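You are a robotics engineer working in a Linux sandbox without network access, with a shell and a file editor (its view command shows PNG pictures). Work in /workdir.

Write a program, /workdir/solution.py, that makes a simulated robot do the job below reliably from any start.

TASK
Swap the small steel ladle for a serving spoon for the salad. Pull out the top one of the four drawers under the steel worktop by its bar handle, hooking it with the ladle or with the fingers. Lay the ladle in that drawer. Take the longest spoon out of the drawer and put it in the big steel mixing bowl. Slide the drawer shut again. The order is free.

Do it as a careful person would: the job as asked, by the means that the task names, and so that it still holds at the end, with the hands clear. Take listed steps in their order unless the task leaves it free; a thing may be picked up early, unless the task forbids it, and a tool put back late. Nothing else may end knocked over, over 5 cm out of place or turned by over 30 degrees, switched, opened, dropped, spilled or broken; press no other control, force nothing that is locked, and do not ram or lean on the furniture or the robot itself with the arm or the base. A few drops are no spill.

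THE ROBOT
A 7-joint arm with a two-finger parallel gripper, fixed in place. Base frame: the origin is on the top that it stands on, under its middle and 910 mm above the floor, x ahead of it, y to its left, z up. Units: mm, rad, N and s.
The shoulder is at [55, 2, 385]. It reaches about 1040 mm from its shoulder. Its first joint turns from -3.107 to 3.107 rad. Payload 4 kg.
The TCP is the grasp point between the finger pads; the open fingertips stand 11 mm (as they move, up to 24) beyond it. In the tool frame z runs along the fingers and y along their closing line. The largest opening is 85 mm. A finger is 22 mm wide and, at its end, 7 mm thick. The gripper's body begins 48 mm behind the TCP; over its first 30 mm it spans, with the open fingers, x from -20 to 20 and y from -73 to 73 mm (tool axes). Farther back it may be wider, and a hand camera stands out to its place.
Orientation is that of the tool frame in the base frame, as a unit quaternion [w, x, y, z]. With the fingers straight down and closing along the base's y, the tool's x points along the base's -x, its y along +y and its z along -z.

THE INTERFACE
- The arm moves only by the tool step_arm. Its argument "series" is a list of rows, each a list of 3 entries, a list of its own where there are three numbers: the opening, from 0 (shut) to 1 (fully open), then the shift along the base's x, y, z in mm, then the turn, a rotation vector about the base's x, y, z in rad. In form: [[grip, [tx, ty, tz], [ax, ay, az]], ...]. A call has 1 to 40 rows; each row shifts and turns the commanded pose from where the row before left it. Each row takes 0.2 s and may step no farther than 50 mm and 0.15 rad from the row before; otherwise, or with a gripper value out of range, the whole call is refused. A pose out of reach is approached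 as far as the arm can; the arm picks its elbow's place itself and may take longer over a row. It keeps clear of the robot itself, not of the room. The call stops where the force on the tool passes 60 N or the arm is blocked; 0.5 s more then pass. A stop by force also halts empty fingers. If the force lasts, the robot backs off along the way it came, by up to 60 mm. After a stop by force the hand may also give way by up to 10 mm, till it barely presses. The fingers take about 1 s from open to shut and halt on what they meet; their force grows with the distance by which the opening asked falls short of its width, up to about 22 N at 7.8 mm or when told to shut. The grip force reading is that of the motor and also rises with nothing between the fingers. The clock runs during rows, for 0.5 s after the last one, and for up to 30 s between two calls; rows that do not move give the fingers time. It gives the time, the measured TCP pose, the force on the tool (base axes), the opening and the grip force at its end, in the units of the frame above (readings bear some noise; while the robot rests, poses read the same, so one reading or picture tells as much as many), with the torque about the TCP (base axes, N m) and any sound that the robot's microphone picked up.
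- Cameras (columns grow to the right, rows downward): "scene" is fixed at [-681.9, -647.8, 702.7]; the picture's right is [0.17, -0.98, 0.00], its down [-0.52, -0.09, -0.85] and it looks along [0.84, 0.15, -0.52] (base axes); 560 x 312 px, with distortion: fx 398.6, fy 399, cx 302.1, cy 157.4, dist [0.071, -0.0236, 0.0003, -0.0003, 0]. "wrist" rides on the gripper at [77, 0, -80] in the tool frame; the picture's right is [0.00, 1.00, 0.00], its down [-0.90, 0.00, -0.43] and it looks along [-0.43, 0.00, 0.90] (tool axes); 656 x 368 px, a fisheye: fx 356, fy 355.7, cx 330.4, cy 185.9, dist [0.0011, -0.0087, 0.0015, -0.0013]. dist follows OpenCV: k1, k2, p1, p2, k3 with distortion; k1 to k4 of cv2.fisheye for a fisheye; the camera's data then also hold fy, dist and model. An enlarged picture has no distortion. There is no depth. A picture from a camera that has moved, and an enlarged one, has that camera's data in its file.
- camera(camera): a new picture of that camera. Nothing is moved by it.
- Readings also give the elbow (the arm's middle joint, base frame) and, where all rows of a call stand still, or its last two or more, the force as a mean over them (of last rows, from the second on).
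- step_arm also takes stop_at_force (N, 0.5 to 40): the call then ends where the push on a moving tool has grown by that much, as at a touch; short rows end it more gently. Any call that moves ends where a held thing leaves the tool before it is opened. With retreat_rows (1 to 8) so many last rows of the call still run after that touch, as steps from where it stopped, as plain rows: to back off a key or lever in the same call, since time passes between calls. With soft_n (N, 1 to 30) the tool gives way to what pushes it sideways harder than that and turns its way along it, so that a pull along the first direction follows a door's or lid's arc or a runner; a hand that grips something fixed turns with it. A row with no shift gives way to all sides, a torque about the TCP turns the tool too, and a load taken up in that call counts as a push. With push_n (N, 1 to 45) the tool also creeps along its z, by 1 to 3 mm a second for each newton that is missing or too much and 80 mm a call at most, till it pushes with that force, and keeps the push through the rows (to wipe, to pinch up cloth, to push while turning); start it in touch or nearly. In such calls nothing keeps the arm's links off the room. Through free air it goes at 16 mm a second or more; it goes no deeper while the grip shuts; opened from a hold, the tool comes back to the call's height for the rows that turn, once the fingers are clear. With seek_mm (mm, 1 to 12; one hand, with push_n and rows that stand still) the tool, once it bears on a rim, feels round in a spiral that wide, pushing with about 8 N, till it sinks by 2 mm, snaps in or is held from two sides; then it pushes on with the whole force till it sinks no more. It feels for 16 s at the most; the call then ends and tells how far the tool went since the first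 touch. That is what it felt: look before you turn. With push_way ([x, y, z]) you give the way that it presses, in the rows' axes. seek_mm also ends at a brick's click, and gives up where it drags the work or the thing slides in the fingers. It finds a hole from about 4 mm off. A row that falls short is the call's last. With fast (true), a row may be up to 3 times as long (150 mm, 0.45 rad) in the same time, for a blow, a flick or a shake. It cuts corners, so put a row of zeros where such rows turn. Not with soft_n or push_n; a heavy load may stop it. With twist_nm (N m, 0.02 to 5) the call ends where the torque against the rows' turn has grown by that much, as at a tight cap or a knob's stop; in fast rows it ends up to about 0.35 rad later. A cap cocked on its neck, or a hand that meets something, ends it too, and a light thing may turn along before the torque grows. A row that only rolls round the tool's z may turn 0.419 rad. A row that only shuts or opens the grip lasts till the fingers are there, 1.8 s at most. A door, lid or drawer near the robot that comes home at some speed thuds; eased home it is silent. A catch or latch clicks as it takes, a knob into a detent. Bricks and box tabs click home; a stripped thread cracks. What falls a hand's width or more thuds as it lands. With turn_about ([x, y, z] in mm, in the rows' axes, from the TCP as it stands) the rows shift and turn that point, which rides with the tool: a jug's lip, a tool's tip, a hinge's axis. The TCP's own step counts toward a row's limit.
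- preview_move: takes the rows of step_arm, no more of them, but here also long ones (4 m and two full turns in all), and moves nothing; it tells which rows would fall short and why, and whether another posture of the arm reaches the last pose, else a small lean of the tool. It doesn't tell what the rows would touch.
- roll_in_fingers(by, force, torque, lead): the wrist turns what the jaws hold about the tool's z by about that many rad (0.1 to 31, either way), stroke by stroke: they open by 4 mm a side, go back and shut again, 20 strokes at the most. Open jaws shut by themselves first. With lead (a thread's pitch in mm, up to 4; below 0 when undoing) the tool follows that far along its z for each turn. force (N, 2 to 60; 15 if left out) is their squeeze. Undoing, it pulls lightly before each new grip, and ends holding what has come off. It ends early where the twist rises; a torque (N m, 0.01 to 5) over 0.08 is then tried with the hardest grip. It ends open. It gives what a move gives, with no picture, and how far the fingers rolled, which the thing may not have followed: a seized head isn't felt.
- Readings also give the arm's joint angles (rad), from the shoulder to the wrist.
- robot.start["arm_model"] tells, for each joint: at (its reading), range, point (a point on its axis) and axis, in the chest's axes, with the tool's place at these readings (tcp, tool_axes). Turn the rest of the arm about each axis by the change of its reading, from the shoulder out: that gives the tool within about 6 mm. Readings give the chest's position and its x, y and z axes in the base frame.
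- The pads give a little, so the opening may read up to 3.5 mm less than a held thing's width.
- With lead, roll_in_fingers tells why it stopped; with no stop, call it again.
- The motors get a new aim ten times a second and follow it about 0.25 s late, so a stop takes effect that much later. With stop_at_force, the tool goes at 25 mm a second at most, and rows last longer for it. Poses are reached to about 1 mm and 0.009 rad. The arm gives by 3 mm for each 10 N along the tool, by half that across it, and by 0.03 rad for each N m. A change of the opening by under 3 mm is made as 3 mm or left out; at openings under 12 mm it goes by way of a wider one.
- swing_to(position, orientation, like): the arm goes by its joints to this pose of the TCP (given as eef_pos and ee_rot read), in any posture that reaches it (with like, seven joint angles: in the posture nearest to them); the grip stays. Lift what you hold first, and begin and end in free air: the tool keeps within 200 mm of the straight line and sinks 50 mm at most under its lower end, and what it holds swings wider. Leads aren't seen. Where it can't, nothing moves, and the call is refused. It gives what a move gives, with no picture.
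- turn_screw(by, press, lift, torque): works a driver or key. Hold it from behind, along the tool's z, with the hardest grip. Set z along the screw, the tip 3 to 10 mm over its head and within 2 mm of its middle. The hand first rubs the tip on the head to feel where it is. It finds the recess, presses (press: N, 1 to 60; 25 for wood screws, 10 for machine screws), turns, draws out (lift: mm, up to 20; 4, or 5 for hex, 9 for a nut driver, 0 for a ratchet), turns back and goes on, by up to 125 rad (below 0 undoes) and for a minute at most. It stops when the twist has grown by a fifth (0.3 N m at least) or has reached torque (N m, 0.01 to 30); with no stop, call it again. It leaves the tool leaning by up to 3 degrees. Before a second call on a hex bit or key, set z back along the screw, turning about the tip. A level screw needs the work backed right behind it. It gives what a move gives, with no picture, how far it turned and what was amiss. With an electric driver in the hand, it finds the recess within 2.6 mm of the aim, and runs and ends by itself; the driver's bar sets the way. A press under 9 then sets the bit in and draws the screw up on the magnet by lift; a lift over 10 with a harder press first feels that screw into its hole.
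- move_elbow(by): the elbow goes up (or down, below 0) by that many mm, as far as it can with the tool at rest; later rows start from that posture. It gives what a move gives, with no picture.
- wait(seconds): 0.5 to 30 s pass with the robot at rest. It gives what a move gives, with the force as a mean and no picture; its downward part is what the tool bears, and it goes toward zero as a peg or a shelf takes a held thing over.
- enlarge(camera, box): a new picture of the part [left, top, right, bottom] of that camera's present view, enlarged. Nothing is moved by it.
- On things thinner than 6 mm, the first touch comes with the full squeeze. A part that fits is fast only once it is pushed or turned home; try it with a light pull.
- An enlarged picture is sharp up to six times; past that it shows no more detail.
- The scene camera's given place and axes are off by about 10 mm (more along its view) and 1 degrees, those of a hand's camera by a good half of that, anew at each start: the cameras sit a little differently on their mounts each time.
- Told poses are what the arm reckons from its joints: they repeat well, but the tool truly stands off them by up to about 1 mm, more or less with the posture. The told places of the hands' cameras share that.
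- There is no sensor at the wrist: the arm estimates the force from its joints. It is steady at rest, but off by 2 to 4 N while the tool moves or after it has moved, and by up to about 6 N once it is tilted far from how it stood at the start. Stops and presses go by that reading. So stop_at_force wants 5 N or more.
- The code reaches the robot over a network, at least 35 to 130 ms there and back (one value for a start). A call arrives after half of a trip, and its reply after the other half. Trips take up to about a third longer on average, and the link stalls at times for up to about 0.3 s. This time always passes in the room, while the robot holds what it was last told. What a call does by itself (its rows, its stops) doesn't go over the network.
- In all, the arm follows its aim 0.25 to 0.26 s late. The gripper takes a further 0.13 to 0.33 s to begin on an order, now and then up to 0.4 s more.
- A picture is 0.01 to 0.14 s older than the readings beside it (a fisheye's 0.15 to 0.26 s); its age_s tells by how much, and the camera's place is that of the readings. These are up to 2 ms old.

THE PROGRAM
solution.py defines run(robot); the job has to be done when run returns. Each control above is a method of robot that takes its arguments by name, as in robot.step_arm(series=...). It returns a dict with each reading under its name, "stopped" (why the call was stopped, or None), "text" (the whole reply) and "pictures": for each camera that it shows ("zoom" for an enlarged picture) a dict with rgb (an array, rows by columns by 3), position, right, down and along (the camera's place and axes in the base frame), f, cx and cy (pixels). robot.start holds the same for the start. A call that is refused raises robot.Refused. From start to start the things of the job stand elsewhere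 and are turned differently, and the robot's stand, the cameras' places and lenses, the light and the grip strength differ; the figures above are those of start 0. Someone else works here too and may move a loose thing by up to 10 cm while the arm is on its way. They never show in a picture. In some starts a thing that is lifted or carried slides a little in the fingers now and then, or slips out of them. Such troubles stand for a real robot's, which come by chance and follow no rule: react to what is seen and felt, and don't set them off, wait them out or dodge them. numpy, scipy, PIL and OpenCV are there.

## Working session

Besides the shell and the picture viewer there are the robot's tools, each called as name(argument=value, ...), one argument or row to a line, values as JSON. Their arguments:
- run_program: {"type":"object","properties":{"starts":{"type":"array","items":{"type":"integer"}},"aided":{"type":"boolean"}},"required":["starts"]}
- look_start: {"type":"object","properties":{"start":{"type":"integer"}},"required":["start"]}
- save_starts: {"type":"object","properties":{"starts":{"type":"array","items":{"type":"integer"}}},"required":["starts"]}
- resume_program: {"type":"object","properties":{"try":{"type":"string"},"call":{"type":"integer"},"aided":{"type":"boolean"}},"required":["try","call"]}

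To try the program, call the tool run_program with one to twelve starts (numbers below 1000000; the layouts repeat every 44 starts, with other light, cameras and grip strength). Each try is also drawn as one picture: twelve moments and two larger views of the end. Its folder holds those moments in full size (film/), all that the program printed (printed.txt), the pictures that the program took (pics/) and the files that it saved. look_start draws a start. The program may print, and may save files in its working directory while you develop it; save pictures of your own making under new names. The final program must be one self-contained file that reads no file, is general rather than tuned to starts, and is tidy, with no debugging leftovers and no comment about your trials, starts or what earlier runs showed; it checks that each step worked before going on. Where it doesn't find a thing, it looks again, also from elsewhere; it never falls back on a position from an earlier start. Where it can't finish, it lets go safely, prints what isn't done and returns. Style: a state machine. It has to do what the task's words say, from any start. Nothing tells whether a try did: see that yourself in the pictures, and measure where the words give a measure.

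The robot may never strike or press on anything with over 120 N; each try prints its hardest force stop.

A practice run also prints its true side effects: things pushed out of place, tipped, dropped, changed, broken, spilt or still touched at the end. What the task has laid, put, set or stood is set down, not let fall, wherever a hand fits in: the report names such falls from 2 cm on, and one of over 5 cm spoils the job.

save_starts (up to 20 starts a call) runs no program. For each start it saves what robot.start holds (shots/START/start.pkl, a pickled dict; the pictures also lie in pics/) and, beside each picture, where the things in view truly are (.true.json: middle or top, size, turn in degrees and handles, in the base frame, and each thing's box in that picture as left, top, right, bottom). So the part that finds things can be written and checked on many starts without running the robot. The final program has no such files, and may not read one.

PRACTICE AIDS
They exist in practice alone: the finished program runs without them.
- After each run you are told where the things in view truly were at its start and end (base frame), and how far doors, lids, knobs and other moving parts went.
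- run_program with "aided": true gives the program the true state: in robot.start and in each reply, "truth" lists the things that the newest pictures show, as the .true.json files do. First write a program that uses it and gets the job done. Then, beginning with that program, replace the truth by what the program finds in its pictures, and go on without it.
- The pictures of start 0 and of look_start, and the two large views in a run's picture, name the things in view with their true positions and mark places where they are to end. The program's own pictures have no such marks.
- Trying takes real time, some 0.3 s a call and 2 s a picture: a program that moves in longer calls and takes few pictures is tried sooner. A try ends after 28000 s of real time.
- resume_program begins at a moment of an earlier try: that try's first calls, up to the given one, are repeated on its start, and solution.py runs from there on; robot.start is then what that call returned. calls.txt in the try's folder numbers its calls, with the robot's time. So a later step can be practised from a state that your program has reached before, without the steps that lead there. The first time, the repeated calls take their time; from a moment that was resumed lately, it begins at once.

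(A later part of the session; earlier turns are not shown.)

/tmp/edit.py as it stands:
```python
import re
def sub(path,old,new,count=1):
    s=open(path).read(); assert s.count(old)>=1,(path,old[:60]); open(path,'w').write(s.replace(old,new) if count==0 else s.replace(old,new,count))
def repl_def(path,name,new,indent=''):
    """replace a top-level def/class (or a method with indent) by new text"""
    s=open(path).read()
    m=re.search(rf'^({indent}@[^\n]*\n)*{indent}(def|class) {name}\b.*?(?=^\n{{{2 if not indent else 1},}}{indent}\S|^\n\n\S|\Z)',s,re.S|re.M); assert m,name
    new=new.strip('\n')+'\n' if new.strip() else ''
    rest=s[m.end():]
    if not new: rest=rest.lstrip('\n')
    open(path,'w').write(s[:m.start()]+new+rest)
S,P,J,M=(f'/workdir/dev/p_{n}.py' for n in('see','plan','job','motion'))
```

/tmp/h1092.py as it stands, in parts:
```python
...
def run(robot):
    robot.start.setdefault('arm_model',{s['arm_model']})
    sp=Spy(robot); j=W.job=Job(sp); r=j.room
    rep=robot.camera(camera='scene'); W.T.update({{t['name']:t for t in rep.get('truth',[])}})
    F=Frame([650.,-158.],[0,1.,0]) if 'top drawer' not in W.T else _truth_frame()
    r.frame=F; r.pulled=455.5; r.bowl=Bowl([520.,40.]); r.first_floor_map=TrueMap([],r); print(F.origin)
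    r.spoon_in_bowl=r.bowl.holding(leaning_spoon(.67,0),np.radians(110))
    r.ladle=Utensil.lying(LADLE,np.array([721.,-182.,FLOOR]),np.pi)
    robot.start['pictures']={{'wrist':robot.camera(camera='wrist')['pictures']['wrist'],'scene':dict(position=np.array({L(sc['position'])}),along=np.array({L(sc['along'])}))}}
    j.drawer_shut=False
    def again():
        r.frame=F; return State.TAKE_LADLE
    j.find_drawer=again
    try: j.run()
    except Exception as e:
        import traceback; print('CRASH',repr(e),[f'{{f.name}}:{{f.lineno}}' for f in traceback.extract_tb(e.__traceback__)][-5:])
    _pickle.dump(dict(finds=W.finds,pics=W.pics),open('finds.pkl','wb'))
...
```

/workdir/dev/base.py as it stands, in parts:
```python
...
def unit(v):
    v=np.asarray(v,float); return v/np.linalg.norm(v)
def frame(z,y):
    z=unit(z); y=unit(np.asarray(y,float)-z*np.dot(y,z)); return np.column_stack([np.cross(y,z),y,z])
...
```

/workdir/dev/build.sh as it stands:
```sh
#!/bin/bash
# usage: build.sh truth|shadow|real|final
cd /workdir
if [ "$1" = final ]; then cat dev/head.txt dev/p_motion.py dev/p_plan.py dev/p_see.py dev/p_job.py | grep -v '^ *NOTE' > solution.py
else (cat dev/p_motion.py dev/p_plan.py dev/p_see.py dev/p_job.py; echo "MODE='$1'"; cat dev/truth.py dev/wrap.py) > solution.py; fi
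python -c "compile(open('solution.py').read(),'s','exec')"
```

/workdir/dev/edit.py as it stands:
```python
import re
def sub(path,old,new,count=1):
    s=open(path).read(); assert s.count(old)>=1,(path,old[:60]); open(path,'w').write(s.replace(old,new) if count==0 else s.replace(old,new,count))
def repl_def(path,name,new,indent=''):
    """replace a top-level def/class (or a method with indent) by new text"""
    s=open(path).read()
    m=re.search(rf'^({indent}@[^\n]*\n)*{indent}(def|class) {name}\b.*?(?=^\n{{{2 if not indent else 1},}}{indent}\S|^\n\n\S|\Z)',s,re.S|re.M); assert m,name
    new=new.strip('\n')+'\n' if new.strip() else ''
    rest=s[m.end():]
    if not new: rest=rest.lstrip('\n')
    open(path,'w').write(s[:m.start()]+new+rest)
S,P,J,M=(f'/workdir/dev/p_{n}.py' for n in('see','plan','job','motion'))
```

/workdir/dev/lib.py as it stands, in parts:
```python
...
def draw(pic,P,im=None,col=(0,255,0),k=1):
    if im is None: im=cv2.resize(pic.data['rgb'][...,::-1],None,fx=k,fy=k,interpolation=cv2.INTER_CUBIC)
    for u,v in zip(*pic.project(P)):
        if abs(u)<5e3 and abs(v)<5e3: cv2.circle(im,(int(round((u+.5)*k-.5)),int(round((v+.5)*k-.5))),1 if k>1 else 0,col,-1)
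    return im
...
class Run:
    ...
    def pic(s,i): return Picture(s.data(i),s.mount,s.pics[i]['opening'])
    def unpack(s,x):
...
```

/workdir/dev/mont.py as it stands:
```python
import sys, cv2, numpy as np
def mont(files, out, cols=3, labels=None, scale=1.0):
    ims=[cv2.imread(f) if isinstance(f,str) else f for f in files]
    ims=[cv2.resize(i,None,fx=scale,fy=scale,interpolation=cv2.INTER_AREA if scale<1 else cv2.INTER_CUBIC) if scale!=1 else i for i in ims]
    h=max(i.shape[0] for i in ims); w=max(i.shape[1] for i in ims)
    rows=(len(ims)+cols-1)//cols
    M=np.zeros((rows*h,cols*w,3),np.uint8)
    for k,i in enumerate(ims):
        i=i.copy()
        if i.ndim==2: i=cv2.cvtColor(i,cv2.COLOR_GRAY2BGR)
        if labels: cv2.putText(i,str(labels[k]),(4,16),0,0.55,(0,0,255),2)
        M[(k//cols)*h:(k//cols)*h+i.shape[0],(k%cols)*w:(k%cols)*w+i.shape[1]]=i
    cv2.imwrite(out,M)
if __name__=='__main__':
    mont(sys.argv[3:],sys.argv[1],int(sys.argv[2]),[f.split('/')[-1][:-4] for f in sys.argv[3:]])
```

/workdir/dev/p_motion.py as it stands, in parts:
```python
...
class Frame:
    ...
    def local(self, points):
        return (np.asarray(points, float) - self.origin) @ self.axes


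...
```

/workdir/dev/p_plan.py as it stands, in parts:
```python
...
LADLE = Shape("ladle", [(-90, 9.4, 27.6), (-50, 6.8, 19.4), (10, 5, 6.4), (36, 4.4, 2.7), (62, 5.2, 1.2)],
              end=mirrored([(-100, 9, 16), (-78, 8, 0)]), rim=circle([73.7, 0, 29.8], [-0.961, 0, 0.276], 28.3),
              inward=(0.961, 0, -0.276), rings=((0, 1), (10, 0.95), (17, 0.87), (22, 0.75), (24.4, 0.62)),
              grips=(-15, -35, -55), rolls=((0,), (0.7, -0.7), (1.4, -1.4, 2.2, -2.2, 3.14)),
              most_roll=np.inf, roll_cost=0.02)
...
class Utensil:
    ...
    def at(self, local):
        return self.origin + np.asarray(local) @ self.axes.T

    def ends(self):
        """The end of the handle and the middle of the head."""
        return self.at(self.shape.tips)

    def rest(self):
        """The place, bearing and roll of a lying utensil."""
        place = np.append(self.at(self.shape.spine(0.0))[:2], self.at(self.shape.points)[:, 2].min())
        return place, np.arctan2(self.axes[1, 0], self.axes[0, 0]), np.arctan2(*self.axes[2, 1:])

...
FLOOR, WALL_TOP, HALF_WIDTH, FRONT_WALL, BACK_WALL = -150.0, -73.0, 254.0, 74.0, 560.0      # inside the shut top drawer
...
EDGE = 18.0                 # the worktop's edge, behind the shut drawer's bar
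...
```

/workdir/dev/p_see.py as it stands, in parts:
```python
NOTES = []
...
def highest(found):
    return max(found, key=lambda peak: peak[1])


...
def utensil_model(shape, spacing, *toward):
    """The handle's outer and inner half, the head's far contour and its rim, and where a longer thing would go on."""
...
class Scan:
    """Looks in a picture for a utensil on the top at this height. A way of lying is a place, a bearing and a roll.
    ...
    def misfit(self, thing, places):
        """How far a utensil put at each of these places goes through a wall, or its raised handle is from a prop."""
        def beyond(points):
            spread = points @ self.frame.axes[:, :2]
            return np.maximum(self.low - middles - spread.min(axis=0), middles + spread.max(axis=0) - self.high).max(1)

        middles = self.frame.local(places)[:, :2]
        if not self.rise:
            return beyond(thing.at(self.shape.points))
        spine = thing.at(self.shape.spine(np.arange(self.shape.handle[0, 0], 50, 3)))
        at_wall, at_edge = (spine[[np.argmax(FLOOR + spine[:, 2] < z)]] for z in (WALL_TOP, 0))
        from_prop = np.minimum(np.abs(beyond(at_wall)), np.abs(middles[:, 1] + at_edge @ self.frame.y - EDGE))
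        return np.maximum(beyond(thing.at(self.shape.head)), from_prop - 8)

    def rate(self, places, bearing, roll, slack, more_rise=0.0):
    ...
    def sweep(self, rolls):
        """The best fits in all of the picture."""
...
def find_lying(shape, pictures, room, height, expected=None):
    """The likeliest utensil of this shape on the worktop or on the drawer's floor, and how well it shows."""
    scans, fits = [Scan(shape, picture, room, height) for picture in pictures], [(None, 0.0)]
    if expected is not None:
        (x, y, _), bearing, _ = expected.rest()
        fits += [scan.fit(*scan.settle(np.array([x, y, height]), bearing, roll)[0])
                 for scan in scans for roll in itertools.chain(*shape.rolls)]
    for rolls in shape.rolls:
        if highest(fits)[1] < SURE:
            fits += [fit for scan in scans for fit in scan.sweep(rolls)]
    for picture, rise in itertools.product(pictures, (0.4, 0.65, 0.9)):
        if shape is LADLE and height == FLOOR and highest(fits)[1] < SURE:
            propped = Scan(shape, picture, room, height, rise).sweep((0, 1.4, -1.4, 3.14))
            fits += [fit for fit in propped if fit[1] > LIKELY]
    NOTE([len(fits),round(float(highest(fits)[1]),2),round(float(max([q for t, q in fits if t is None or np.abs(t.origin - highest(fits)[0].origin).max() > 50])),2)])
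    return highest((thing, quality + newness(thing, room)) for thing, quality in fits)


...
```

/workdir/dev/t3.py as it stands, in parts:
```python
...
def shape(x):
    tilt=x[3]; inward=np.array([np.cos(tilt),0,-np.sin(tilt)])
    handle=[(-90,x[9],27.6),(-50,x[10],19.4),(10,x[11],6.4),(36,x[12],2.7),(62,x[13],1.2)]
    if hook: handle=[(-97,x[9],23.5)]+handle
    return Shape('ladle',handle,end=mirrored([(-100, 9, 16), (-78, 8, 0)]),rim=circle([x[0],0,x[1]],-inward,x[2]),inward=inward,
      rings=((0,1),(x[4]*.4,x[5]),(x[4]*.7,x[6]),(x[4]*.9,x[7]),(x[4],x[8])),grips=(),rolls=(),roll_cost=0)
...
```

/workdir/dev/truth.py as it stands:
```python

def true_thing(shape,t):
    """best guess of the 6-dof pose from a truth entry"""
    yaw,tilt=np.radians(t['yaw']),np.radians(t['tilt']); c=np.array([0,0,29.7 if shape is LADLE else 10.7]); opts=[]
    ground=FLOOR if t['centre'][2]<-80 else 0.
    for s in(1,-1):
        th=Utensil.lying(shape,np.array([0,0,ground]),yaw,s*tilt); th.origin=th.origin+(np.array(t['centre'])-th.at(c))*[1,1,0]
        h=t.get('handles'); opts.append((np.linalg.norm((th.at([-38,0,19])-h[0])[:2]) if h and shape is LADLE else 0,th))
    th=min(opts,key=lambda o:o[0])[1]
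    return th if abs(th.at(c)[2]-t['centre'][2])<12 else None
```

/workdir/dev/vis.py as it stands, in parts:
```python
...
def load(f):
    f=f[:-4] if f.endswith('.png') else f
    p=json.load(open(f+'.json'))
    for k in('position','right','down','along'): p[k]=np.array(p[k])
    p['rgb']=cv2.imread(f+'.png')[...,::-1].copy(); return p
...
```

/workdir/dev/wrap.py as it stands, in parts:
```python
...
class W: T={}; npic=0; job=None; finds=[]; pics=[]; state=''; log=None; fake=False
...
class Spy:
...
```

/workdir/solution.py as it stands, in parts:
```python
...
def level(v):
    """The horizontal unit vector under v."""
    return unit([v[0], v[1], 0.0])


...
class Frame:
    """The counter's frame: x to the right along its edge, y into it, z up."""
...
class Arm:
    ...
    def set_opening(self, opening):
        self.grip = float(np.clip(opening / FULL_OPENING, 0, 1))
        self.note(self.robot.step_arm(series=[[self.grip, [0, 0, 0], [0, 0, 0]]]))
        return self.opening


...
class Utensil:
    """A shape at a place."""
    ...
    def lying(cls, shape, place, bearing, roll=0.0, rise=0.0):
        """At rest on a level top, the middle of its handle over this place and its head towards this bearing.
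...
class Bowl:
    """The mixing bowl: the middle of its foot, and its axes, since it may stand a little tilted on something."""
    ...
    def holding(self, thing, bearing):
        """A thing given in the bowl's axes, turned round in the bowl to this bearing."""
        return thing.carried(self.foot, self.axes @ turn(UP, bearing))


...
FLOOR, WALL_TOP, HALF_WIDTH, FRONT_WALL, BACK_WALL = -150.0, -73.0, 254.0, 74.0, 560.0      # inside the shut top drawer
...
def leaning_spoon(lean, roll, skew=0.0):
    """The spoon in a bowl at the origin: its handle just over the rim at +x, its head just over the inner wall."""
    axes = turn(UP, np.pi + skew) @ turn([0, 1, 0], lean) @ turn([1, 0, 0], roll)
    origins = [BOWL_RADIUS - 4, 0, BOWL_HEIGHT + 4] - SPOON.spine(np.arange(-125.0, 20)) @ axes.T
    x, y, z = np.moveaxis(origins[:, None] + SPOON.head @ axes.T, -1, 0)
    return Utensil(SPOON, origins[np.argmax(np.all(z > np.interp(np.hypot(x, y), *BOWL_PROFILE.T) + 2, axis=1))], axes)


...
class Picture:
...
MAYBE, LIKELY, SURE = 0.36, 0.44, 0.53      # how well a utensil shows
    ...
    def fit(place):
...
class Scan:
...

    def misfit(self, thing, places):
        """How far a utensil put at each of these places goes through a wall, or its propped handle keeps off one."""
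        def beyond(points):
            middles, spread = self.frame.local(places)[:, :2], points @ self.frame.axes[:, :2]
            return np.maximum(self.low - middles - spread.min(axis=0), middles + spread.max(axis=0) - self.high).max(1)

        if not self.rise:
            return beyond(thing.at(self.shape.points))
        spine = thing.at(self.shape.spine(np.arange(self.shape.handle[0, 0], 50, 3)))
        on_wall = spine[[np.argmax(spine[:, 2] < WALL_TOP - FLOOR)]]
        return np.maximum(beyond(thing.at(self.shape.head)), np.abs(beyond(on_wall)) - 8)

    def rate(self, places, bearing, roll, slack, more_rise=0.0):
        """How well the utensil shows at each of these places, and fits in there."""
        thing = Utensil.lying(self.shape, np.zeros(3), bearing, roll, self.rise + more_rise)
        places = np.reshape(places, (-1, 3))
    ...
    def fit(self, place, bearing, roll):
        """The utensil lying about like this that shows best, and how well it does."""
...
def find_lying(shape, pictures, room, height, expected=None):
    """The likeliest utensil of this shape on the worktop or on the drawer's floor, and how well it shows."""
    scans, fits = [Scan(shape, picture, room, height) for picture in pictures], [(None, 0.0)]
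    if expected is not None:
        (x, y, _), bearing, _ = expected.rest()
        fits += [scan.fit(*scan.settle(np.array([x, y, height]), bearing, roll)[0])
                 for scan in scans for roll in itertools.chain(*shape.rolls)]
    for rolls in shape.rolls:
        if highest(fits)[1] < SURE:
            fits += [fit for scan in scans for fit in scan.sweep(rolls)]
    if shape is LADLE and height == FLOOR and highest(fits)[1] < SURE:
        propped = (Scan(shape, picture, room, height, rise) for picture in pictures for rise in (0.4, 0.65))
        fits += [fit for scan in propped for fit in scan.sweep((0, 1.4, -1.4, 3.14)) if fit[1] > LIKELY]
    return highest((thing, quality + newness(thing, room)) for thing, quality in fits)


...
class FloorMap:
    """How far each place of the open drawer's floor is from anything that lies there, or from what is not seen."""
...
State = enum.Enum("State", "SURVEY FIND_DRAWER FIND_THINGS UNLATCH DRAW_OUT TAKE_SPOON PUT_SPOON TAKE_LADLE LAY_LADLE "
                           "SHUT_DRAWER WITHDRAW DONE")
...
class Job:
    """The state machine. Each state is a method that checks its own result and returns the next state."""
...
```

View /workdir/dev/m.png

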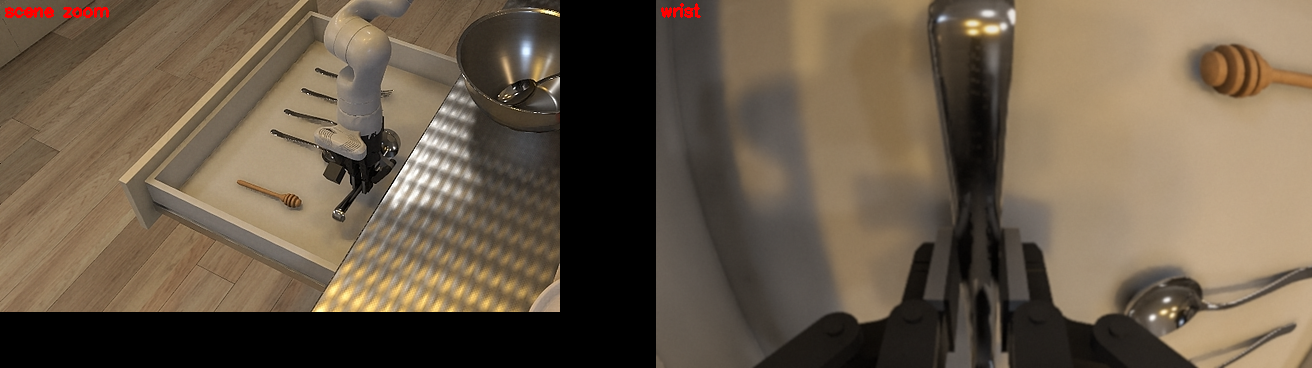

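```bash
cd /workdir && python - <<'E'
exec(open('dev/edit.py').read())
sub(S,'''        from_prop = np.minimum(np.abs(beyond(at_wall)), np.abs(middles[:, 1] + at_edge @ self.frame.y - EDGE))
        return np.maximum(beyond(thing.at(self.shape.head)), from_prop - 8)
''','''        past_prop = np.maximum(beyond(at_wall), middles[:, 1] + at_edge @ self.frame.y - EDGE)
        return np.maximum(beyond(thing.at(self.shape.head)), np.abs(past_prop) - 8)
''')
sub('/tmp/h1092.py',"    r.frame=F; r.pulled=455.5;","""    for n,(x,y,a,b) in enumerate(((803,-344,140,24),(675,-345,175,45),(611,-353,175,45),(547,-345,190,26),(483,-353,190,26))): W.T[f'o{{n}}']=dict(name='o',centre=[x,y,-140],size=[a,b,20],yaw=90)
    r.frame=F; r.pulled=455.5;""")
E
cat > /tmp/q2.py <<'E'
exec(open('/workdir/dev/lib.py').read())
R=Run('069_start1092'); F=sorted(glob.glob(R.dir+'/pics/*.png')); R.files=F[len(F)-len(R.pics):]
ims=[]; R.mount=R.finds[3]['mount']; room=R.unpack(R.finds[13]['args'][2]); room.first_floor_map=None; room.arm=R.arm
print('true centre (231,-25,-59), grip point (245,-2,-29)')
for ids in([19,20],[21],[22],[5,6]):
    t0=time.time(); P=[R.pic(i) for i in ids]; th,q=find_lying(LADLE,P,room,FLOOR)
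    print(ids,round(q,2),NOTES[-1],R.F.local(th.ends()).round().tolist(),R.F.local(th.at([[0,0,29.7],[-38,0,19]])).round().tolist(),np.round(th.rest()[2],2),round(time.time()-t0),flush=True)
    for p in P:
        o=utensil_model(LADLE,4,*np.round(unit(p.eye-th.origin)@th.axes,1)); ims.append(cv2.resize(draw(p,th.at(o.points),k=1.01),(420,420)))
cv2.imwrite('/workdir/dev/m.png',np.vstack([np.hstack(ims[:3]),np.hstack(ims[3:6])]))
print([(i,p['state'],p['caller'][:3]) for i,p in enumerate(R.pics)][4:8])
E
OMP_NUM_THREADS=1 timeout 500 python /tmp/q2.py
```

```text
true centre (231,-25,-59), grip point (245,-2,-29)
[19, 20] 0.47 [25, 0.47, 0.39] [[242.0, 95.0, -150.0], [214.0, -65.0, -125.0]] [[227.0, 7.0, -137.0], [233.0, 46.0, -132.0]] -3.1 12
[21] 0.57 [14, 0.57, 0.33] [[244.0, -4.0, 28.0], [220.0, -63.0, -123.0]] [[230.0, -37.0, -55.0], [243.0, -17.0, -23.0]] 0.45 5
[22] 0.43 [13, 0.43, 0.26] [[242.0, 96.0, -148.0], [217.0, -64.0, -125.0]] [[228.0, 8.0, -136.0], [233.0, 47.0, -132.0]] -2.96 5
[5, 6] 0.41 [25, 0.41, 0.39] [[148.0, -345.0, -122.0], [158.0, -181.0, -121.0]] [[154.0, -255.0, -120.0], [150.0, -293.0, -131.0]] 0.11 11
[(4, 'survey', ['survey', 'f', 'run']), (5, 'take_ladle', ['picture', 'look', '<genexpr>']), (6, 'take_ladle', ['picture', 'look', '<genexpr>']), (7, 'take_ladle', ['picture', 'look', '<genexpr>'])]
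```

View /workdir/dev/m.png

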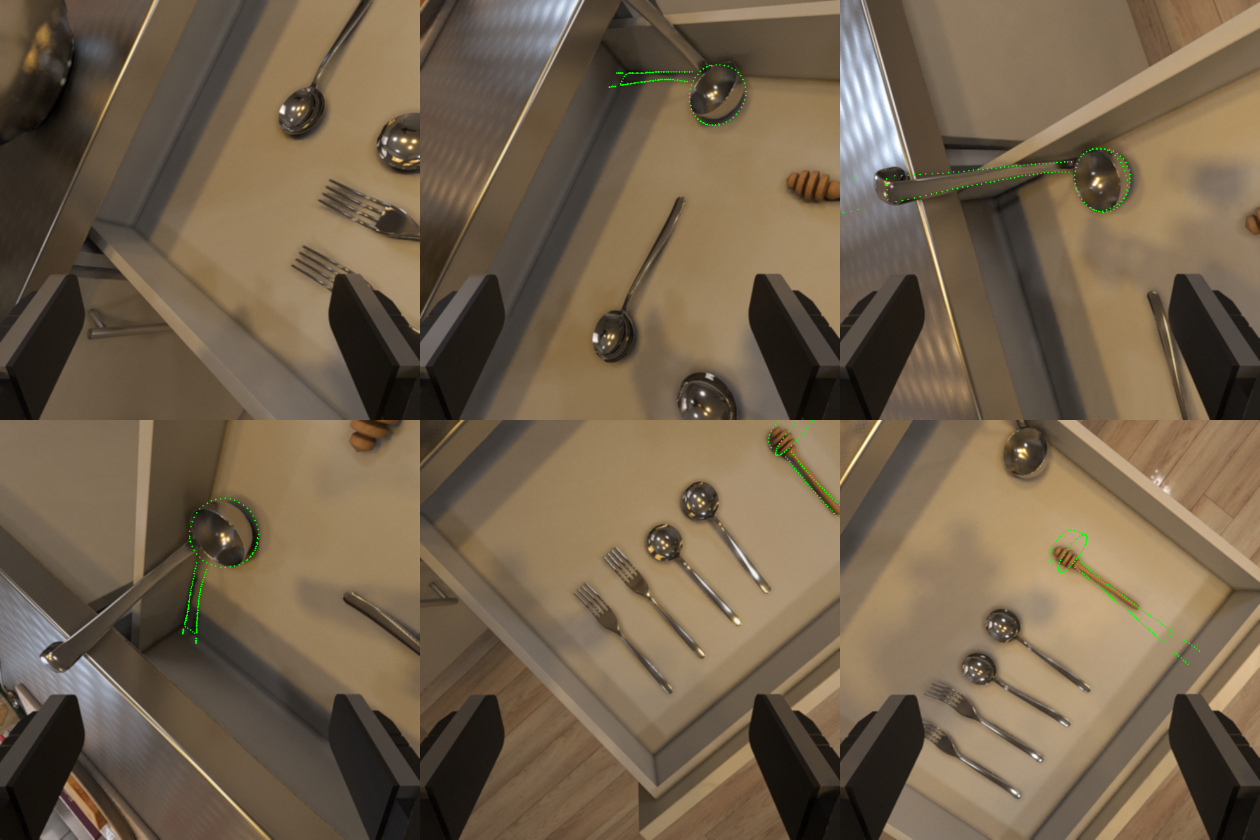

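```bash
cd /workdir && cat > /tmp/q3.py <<'E'
exec(open('/workdir/dev/lib.py').read())
R=Run('069_start1092'); F=sorted(glob.glob(R.dir+'/pics/*.png')); R.files=F[len(F)-len(R.pics):]
R.mount=R.finds[3]['mount']; room=R.unpack(R.finds[13]['args'][2]); room.first_floor_map=None; room.arm=R.arm
part=int(sys.argv[1])
for i in([20,21,22,16],[6,5,7,8,10,12,13,19])[part]:
    p=R.pic(i); out=[]; t0=time.time()
    for rise in(.4,.65,.9,1.15):
        for rolls in((0,1.4,-1.4,3.14),(.7,-.7,2.2,-2.2)):
            th,q=highest([(None,0)]+Scan(LADLE,p,room,FLOOR,rise).sweep(rolls))
            out.append(f'{q:.2f}'+(str(R.F.local(th.ends()[0]).round().astype(int).tolist())+f'r{th.rest()[2]:.1f}' if q>.44 else ''))
    print(i,out,round(time.time()-t0),flush=True)
E
export OMP_NUM_THREADS=1; timeout 500 python /tmp/q3.py 0 > /tmp/q30.txt 2>&1 & timeout 500 python /tmp/q3.py 1; wait; cat /tmp/q30.txt
```

```text
6 ['0.33', '0.32', '0.20', '0.33', '0.28', '0.25', '0.24', '0.37'] 9
5 ['0.21', '0.25', '0.24', '0.22', '0.23', '0.21', '0.23', '0.20'] 8
7 ['0.31', '0.26', '0.25', '0.26', '0.26', '0.27', '0.22', '0.27'] 7
8 ['0.28', '0.26', '0.17', '0.16', '0.17', '0.18', '0.10', '0.14'] 7
10 ['0.25', '0.20', '0.24', '0.24', '0.25', '0.25', '0.22', '0.26'] 7
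12 ['0.20', '0.26', '0.24', '0.23', '0.24', '0.24', '0.19', '0.20'] 7
13 ['0.34', '0.30', '0.25', '0.31', '0.27', '0.28', '0.25', '0.43'] 7
19 ['0.20', '0.23', '0.12', '0.12', '0.11', '0.12', '0.13', '0.16'] 7
20 ['0.24', '0.28', '0.26', '0.28', '0.35', '0.46[252, 19, 12]r0.6', '0.43', '0.48[234, -2, 29]r0.7'] 9
21 ['0.41', '0.44', '0.41', '0.46[224, -208, -34]r-1.9', '0.57[244, -4, 28]r0.4', '0.65[251, 30, 10]r0.6', '0.66[225, -62, 42]r-0.0', '0.72[238, -13, 32]r0.6'] 8
22 ['0.25', '0.22', '0.37', '0.36', '0.38', '0.53[251, 22, 15]r0.6', '0.49[231, 2, 29]r1.0', '0.63[236, 3, 27]r0.7'] 8
16 ['0.26', '0.26', '0.21', '0.23', '0.16', '0.15', '0.10', '0.14'] 8
```

```bash
cd /workdir && python - <<'E'
exec(open('dev/edit.py').read())
repl_def(S,'misfit','''
    def misfit(self, thing, places):
        """How far a utensil put at each of these places goes through a wall, or its raised handle is from a prop."""
        middles, plan = self.frame.local(places)[:, :2], self.frame.axes[:, :2]
        spread = thing.at(self.shape.head if self.rise else self.shape.points) @ plan
        beyond = np.maximum(self.low - middles - spread.min(axis=0), middles + spread.max(axis=0) - self.high).max(1)
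        if not self.rise:
            return beyond
        spine = thing.at(self.shape.spine(np.arange(self.shape.handle[0, 0], 50, 3)))
        at_wall, at_edge = (middles + spine[np.argmax(FLOOR + spine[:, 2] < z)] @ plan for z in (WALL_TOP, 0))
        lean = 1e-6 - level(thing.axes[:, 0]) @ plan
        to_wall = np.maximum((self.low - at_wall) / lean, (self.high - at_wall) / lean).min(axis=1)
        to_edge = (EDGE - at_edge[:, 1]) / max(lean[1], 0.01)
        return np.maximum(beyond, np.abs(np.minimum(to_wall, to_edge)) - 8)
''',indent='    ')
sub(S,'''    for picture, rise in itertools.product(pictures, (0.4, 0.65, 0.9)):
        if shape is LADLE and height == FLOOR and highest(fits)[1] < SURE:
            propped = Scan(shape, picture, room, height, rise).sweep((0, 1.4, -1.4, 3.14))
            fits += [fit for fit in propped if fit[1] > LIKELY]
''','''    if shape is LADLE and height == FLOOR and highest(fits)[1] < SURE:
        propped = [Scan(shape, picture, room, height, rise) for picture in pictures for rise in (0.4, 0.65, 0.9, 1.15)]
        fits += [fit for scan in propped for fit in scan.sweep(sum(shape.rolls, ())) if fit[1] > LIKELY]
''')
E
cat > /tmp/q3.py <<'E'
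exec(open('/workdir/dev/lib.py').read())
R=Run('069_start1092'); F=sorted(glob.glob(R.dir+'/pics/*.png')); R.files=F[len(F)-len(R.pics):]
R.mount=R.finds[3]['mount']; room=R.unpack(R.finds[13]['args'][2]); room.first_floor_map=None; room.arm=R.arm
part=int(sys.argv[1])
for i in([20,21,22,16],[6,5,7,8,10,12,13,19])[part]:
    p=R.pic(i); out=[]; t0=time.time()
    for rise in(.4,.65,.9,1.15):
            th,q=highest([(None,0)]+Scan(LADLE,p,room,FLOOR,rise).sweep(sum(LADLE.rolls,())))
            out.append(f'{q:.2f}'+(str(R.F.local(th.at([-38,0,19])).round().astype(int).tolist())+f'r{th.rest()[2]:.1f}' if q>.44 else ''))
    print(i,out,round(time.time()-t0),flush=True)
E
export OMP_NUM_THREADS=1; timeout 500 python /tmp/q3.py 0 > /tmp/q30.txt 2>&1 & timeout 500 python /tmp/q3.py 1; wait; cat /tmp/q30.txt; echo 'true grip point (245,-2,-29)'; dev/build.sh real && python /tmp/h1092.py >> solution.py
```

```text
6 ['0.22', '0.21', '0.21', '0.19'] 7
5 ['0.18', '0.14', '0.18', '0.19'] 7
7 ['0.16', '0.16', '0.22', '0.20'] 7
8 ['0.22', '0.15', '0.11', '0.08'] 6
10 ['0.14', '0.16', '0.17', '0.15'] 7
12 ['0.17', '0.17', '0.17', '0.19'] 6
13 ['0.22', '0.24', '0.21', '0.18'] 7
19 ['0.15', '0.11', '0.10', '0.15'] 6
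20 ['0.27', '0.24', '0.46[246, -5, -35]r0.6', '0.45[242, -5, -27]r0.7'] 7
21 ['0.24', '0.22', '0.65[248, 4, -36]r0.6', '0.63[244, -4, -29]r0.7'] 7
22 ['0.22', '0.42', '0.53[247, -1, -33]r0.6', '0.45[248, -18, -24]r0.4'] 7
16 ['0.26', '0.15', '0.13', '0.10'] 7
true grip point (245,-2,-29)
```

resume_program(
  try="066_start1092",
  call=191,
  aided=true,
)

```text
start 1092: the program ran to its end; ended at 626 s after 86 calls; force stops 0; side effects: none; picture: runs/070_start1092/film.png
truly, at the start (base frame, mm): top drawer middle [650.0, 127.0, -131.0], slid to 0.0 (shut 0.0, open 475.0); sauce ladle middle [762.0, 57.0, 30.0], turned -141.0 degrees; steel mixing bowl middle [520.0, 40.0, 63.0], turned 0.0 degrees
truly, at the end (base frame, mm): serving spoon middle [499.0, 95.0, 84.0], turned -70.0 degrees; steel mixing bowl middle [520.0, 40.0, 63.0], turned 0.0 degrees; toaster oven temperature dial middle [522.0, 323.0, 192.0], turned to 0.0 degrees (shut 0.0, open 270.0)
truly, parts that move: top drawer slides from 0 (shut) to 475 (open) mm: 0 at the start, 0 to 455.5 on the way, 0 at the end; second drawer slides from 0 (shut) to 475 (open) mm: 0 at the start, 0 to 0 on the way, 0 at the end; toaster oven temperature dial turns from 0 (shut) to 270 (open) degrees: 0 at the start, 0 to 0 on the way, 0 at the end
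[ 650.  -118.5    0. ]
? take_ladle find_lying 2 999 [21.    0.46  0.42]
? take_ladle find_lying 3 999 [31.    0.65  0.54]
? take_ladle handle_shows 4 1 0.61
? lay_ladle find_lying 5 12 [9.   0.61 0.  ]
Done.
```

```bash
cd /workdir && cp dev/final_062.py solution.py
```

```text
(no output)
```

```bash
cd /workdir && python - <<'E'
import sys,glob; sys.path.insert(0,'dev')
from mont import mont
f=sorted(glob.glob('runs/070_start1092/pics/*.png')); mont(f[-8:-2],'dev/m.png',6,[x.split('/')[-1] for x in f[-8:-2]],.42)
E
grep -n 'stopped\|heard' runs/070_start1092/spy.txt | cut -c1-250 | head
```

```text
73:73 shut_drawer step_arm {'stop_at_force': 25, 'n': 15, 'd': [0.0, 50.0, 0.0], 'g': 0.0} -> t609.2 [570.2, -138.3, -111.0] F[-3.1, -24.3, 1.0] o0.0 q[-1.41, 2.02, -1.08, 1.74, -0.82, -0.43, 1.0] ['mean force: [-3.08, -24.19, 1.11]', 'heard: click']
```

View /workdir/dev/m.png

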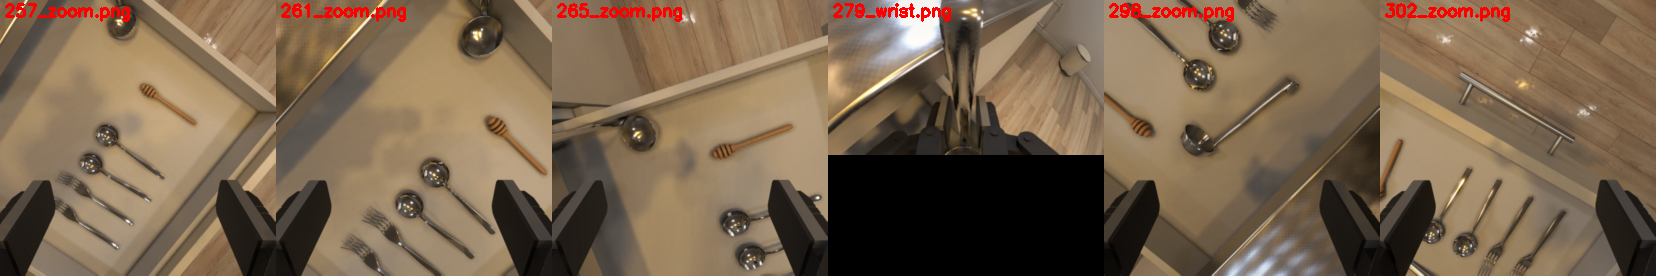

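```bash
cd /workdir && grep -h 'shut_drawer.*click' runs/05[3-9]_*/spy.txt | sed 's/.* q\[/[/; s/\] \[.*/]/' | awk -F'[][, ]+' '{printf "%s/%s/%s  ", $3,$4,$7} END{print ""}'; sed -n 36,80p runs/070_start1092/spy.txt | grep -v 'wait\|enlarge\|camera' | sed 's/{.*} -> //; s/F\[[^]]*\]//' | cut -c1-130; grep -o 'joint angles.\{0,80\}' runs/070_start1092/printed.txt | head -2
```

```text
1.55/-0.56/0.11  1.68/-0.79/-0.21  1.54/-0.48/0.24  1.59/-0.63/0.04  1.65/-0.73/-0.14  1.53/-0.48/0.22  1.71/-0.73/0.04  1.62/-0.7/-0.08  1.64/-0.73/-0.11  1.64/-0.72/-0.11  1.7/-0.72/0.05  1.68/-0.8/-0.21  
36 take_ladle swing_to t522.7 [793.9, -194.2, 29.8]  o36.0 q[-0.59, 1.44, -0.02, 1.02, -1.44, 0.87, 2.62] []
37 take_ladle step_arm t523.5 [793.7, -194.2, 29.5]  o36.0 q[-0.59, 1.44, -0.02, 1.02, -1.44, 0.87, 2.62] ['mean force: [0.99, -1.
38 take_ladle step_arm t525.2 [842.1, -162.0, -8.6]  o36.0 q[-0.5, 1.57, -0.02, 0.79, -1.42, 0.83, 2.49] ['mean force: [0.56, -0.8
39 take_ladle step_arm t528.6 [882.7, -137.2, -39.7]  o36.0 q[-0.42, 1.72, 0.04, 0.49, -1.36, 0.82, 2.27] ['mean force: [0.41, -2.
40 take_ladle step_arm t529.9 [882.7, -137.3, -39.8]  o27.3 q[-0.42, 1.72, 0.04, 0.49, -1.36, 0.82, 2.27] ['mean force: [0.31, -2.
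41 take_ladle step_arm t531.1 [883.8, -136.3, -40.7]  o27.3 q[-0.42, 1.72, 0.03, 0.5, -1.37, 0.81, 2.29] ['mean force: [0.02, -1.9
42 take_ladle step_arm t532.2 [884.5, -135.7, -40.9]  o20.1 q[-0.42, 1.72, 0.04, 0.49, -1.37, 0.81, 2.28] ['mean force: [-0.3, -1.
43 take_ladle step_arm t533.4 [884.7, -135.8, -41.6]  o20.1 q[-0.42, 1.74, 0.03, 0.47, -1.37, 0.82, 2.28] ['mean force: [-0.32, -2
46 take_ladle step_arm t536.2 [884.7, -135.7, -41.6]  o14.7 q[-0.42, 1.74, 0.03, 0.47, -1.37, 0.82, 2.28] ['mean force: [-0.35, -2
47 take_ladle step_arm t538.3 [884.3, -134.7, -6.4]  o14.7 q[-0.43, 1.64, 0.01, 0.61, -1.37, 0.81, 2.31] ['mean force: [0.87, -0.6
48 take_ladle step_arm t540.7 [885.1, -135.3, 110.2]  o14.7 q[-0.33, 1.28, 0.09, 0.96, -1.35, 0.63, 2.39] ['mean force: [-0.06, -1
49 lay_ladle step_arm t542.7 [884.6, -135.2, 200.4]  o14.7 q[-0.3, 1.13, 0.14, 0.99, -1.24, 0.7, 2.22] ['mean force: [0.65, -0.49,
50 lay_ladle swing_to t547.0 [835.5, -152.0, 179.0]  o14.7 q[-0.37, 1.11, 0.12, 1.03, -1.11, 0.8, 1.04] []
51 lay_ladle swing_to t551.2 [781.0, -166.8, 157.9]  o14.7 q[-0.44, 1.1, 0.08, 1.08, -0.96, 0.88, -0.12] []
52 lay_ladle swing_to t555.4 [722.9, -179.4, 141.2]  o14.7 q[-0.51, 1.09, 0.04, 1.12, -0.82, 0.97, -1.3] []
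53 lay_ladle swing_to t559.6 [660.0, -191.0, 129.7]  o14.7 q[-0.59, 1.08, -0.01, 1.16, -0.66, 1.05, -2.48] []
54 lay_ladle step_arm t562.4 [659.8, -190.7, -81.7]  o14.7 q[-0.59, 1.48, -0.03, 0.98, -0.74, 0.87, -2.31] ['mean force: [-0.33, -
55 lay_ladle step_arm t565.1 [659.9, -191.2, -116.7]  o14.7 q[-0.6, 1.56, -0.06, 0.92, -0.72, 0.84, -2.3] ['mean force: [-0.19, 0.
56 lay_ladle step_arm t566.5 [659.9, -191.2, -116.6]  o36.3 q[-0.6, 1.56, -0.06, 0.91, -0.72, 0.86, -2.31] ['mean force: [-0.38, -
57 lay_ladle step_arm t568.6 [629.8, -242.7, -25.3]  o36.3 q[-0.69, 1.37, -0.02, 1.04, -0.69, 0.96, -2.29] ['mean force: [0.27, -1
58 lay_ladle swing_to t570.7 [660.3, -184.1, 15.3]  o36.3 q[-0.4, 1.38, 0.02, 0.7, -0.25, 1.28, -2.28] []
59 lay_ladle swing_to t572.9 [704.7, -161.8, 110.0]  o36.3 q[-0.14, 1.38, 0.0, 0.39, 0.24, 1.57, -2.29] []
60 lay_ladle step_arm t574.8 [704.8, -162.0, 110.1]  o85.2 q[-0.14, 1.38, 0.0, 0.39, 0.24, 1.57, -2.29] ['mean force: [-0.45, -0.1
63 shut_drawer swing_to t580.9 [696.7, -353.7, 111.0]  o85.2 q[-0.45, 1.37, 0.02, 0.36, 0.11, 1.39, -1.28] []
64 shut_drawer swing_to t584.6 [625.2, -556.3, 129.3]  o85.2 q[-0.78, 1.36, -0.04, 0.35, 0.05, 1.2, -0.29] []
67 shut_drawer step_arm t588.2 [625.4, -556.4, 129.6]  o0.0 q[-0.78, 1.36, -0.04, 0.35, 0.05, 1.2, -0.29] ['mean force: [0.11, -0.
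68 shut_drawer swing_to t590.6 [581.0, -553.1, 32.2]  o0.0 q[-0.99, 1.42, -0.04, 0.6, -0.45, 0.99, 0.02] []
69 shut_drawer swing_to t592.9 [502.7, -599.9, -31.0]  o0.0 q[-1.19, 1.48, -0.02, 0.84, -0.96, 0.79, 0.32] []
70 shut_drawer step_arm t594.5 [541.1, -600.1, -75.7]  o0.0 q[-1.14, 1.63, -0.0, 0.64, -0.96, 0.79, 0.23] ['mean force: [1.89, 0.4
71 shut_drawer step_arm t597.4 [566.8, -599.5, -107.8]  o0.0 q[-1.09, 1.76, 0.04, 0.4, -0.93, 0.84, 0.1] ['mean force: [0.14, -0.4
72 shut_drawer step_arm t605.6 [570.0, -164.8, -111.7]  o0.0 q[-1.4, 1.92, -1.01, 1.66, -1.11, -0.27, 1.23] ['mean force: [0.48, -
73 shut_drawer step_arm t609.2 [570.2, -138.3, -111.0]  o0.0 q[-1.41, 2.02, -1.08, 1.74, -0.82, -0.43, 1.0] ['mean force: [-3.08, 
74 shut_drawer step_arm t611.0 [517.7, -150.9, -55.5]  o0.0 q[-1.52, 1.84, -1.01, 1.91, -0.9, -0.36, 1.0] ['mean force: [1.07, -0.
75 shut_drawer step_arm t612.5 [519.1, -177.4, -54.9]  o0.0 q[-1.53, 1.81, -1.0, 1.88, -0.94, -0.34, 1.02] ['mean force: [1.66, -0
76 shut_drawer swing_to t615.0 [544.3, -185.8, -59.0]  o0.0 q[-1.09, 1.41, -0.52, 1.67, -0.77, 0.21, 1.09] []
77 shut_drawer swing_to t617.5 [602.8, -204.8, 111.8]  o0.0 q[-0.62, 0.96, -0.0, 1.48, -0.72, 0.79, 1.25] []
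78 shut_drawer step_arm t619.6 [602.6, -204.7, 111.3]  o85.2 q[-0.62, 0.96, -0.0, 1.48, -0.72, 0.79, 1.25] ['mean force: [-0.17, -
```

View /workdir/runs/070_start1092/film.png

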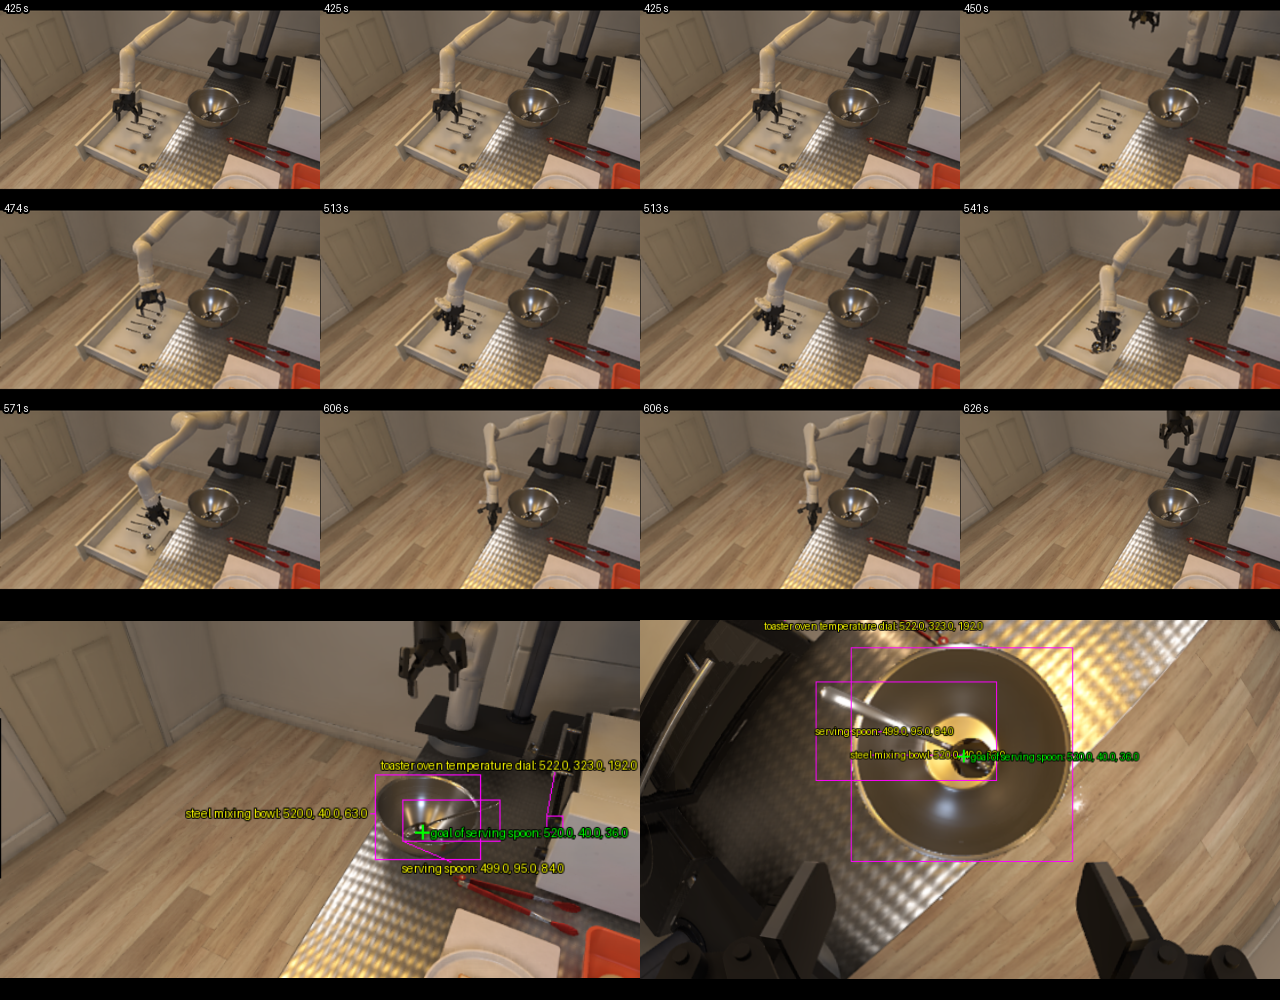

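```bash
cd /workdir && for n in motion plan see job; do cp dev/p_$n.py dev/p_${n}_v12.py; done; cat > /tmp/h1060.py <<'E'
import pickle,numpy as np
s=pickle.load(open('/workdir/shots/4/start.pkl','rb')); L=lambda a:np.round(a,5).tolist(); sc=s['pictures']['scene']
print(f'''
def run(robot):
    import zlib,base64
    robot.start.setdefault('arm_model',{s['arm_model']})
    sp=Spy(robot); j=W.job=Job(sp); r=j.room
    F=Frame([412.,-578.],[1.,1.,0])
    r.frame=F; r.pulled=357.3; r.bowl=Bowl([431.,-375.])
    shape,code={open('/tmp/fm.txt').read()}
    m=r.first_floor_map=FloorMap.__new__(FloorMap) if isinstance(FloorMap,type) else _FM.__new__(_FM)
    m.corner=np.array([-HALF_WIDTH,FRONT_WALL-r.pulled]); m.distances=2*ndimage.distance_transform_edt(np.pad(np.unpackbits(np.frombuffer(zlib.decompress(base64.b64decode(code)),np.uint8))[:shape[0]*shape[1]].reshape(shape),1))[1:-1,1:-1]
    r.spoon_in_bowl=r.bowl.holding(leaning_spoon(.67,0),np.radians(40))
    r.ladle=Utensil.lying(LADLE,np.array([676.,-588.,0]),0.)
    j.arm.set_opening(85)
    robot.start['pictures']={{'wrist':robot.camera(camera='wrist')['pictures']['wrist'],'scene':dict(position=np.array({L(sc['position'])}),along=np.array({L(sc['along'])}))}}
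    j.drawer_shut=False
    def again():
        r.frame=F; return State.TAKE_LADLE
    j.find_drawer=again
    try: j.run()
    except Exception as e:
        import traceback; print('CRASH',repr(e),[f'{{f.name}}:{{f.lineno}}' for f in traceback.extract_tb(e.__traceback__)][-5:])
    _pickle.dump(dict(finds=W.finds,pics=W.pics),open('finds.pkl','wb'))
''')
E
dev/build.sh real && sed -i 's/^MODE=/_FM=FloorMap; MODE=/' solution.py && python /tmp/h1060.py >> solution.py && python -c "compile(open('/workdir/solution.py').read(),'s','exec')"
```

```text
(no output)
```

resume_program(
  try="061_start1060",
  call=142,
  aided=true,
)

```text
start 1060: the program ran to its end; ended at 702 s after 164 calls; force stops 0; side effects: honey dipper was pushed out of place; sauce ladle was dropped, not set down; picture: runs/071_start1060/film.png
truly, at the start (base frame, mm): top drawer middle [585.0, -405.0, -131.0], slid to 0.0 (shut 0.0, open 475.0); sauce ladle middle [639.0, -664.0, 30.0], turned 148.0 degrees; steel mixing bowl middle [431.0, -375.0, 63.0], turned -45.0 degrees; toaster oven temperature dial middle [632.0, -176.0, 192.0], turned to 0.0 degrees (shut 0.0, open 270.0); toaster oven timer dial middle [632.0, -176.0, 94.0], turned to 0.0 degrees (shut 0.0, open 270.0); toaster oven door middle [487.0, -10.0, 143.0], turned to -0.0 degrees (shut 0.0, open 88.0); tongs middle [673.0, -247.0, 15.0], turned 46.0 degrees
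truly, at the end (base frame, mm): top drawer middle [585.0, -405.0, -131.0], slid to 0.0 (shut 0.0, open 475.0); serving spoon middle [476.0, -336.0, 84.0], turned -141.0 degrees; steel mixing bowl middle [431.0, -375.0, 63.0], turned -45.0 degrees; toaster oven temperature dial middle [632.0, -176.0, 192.0], turned to 0.0 degrees (shut 0.0, open 270.0); toaster oven timer dial middle [632.0, -176.0, 94.0], turned to 0.0 degrees (shut 0.0, open 270.0); toaster oven door middle [487.0, -10.0, 143.0], turned to -0.0 degrees (shut 0.0, open 88.0)
truly, parts that move: top drawer slides from 0 (shut) to 475 (open) mm: 0 at the start, 0 to 357.6 on the way, 0 at the end; toaster oven temperature dial turns from 0 (shut) to 270 (open) degrees: 0 at the start, 0 to 0 on the way, 0 at the end; toaster oven timer dial turns from 0 (shut) to 270 (open) degrees: 0 at the start, 0 to 0 on the way, 0 at the end; toaster oven door turns from 0 (shut) to 88 (open) degrees: -0 at the start, -0 to -0 on the way, -0 at the end; second drawer slides from 0 (shut) to 475 (open) mm: 0 at the start, 0 to 0 on the way, 0 at the end; third drawer slides from 0 (shut) to 475 (open) mm: 0 at the start, 0 to 0 on the way, 0 at the end
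? take_ladle find_lying 3 999 [28.    0.61  0.41]
? take_ladle find_lying 4 999 [23.    0.48  0.28]
TAKE_LADLE: the fingers met something on their way down
? take_ladle find_lying 6 999 [23.    0.63  0.24]
? take_ladle find_lying 7 999 [23.    0.61  0.28]
TAKE_LADLE: the fingers met something on their way down
? take_ladle find_lying 9 999 [23.    0.7   0.45]
? take_ladle find_lying 10 999 [23.    0.63  0.36]
TAKE_LADLE: the ladle is out of reach
? take_ladle find_lying 12 999 [23.    0.6   0.25]
TAKE_LADLE: the ladle is out of reach
? take_ladle find_lying 14 999 [23.    0.57  0.2 ]
TAKE_LADLE: the ladle is out of reach
Not done: the ladle is not laid in the drawer.
```

```bash
cd /workdir && cp dev/final_062.py solution.py
```

```text
(no output)
```

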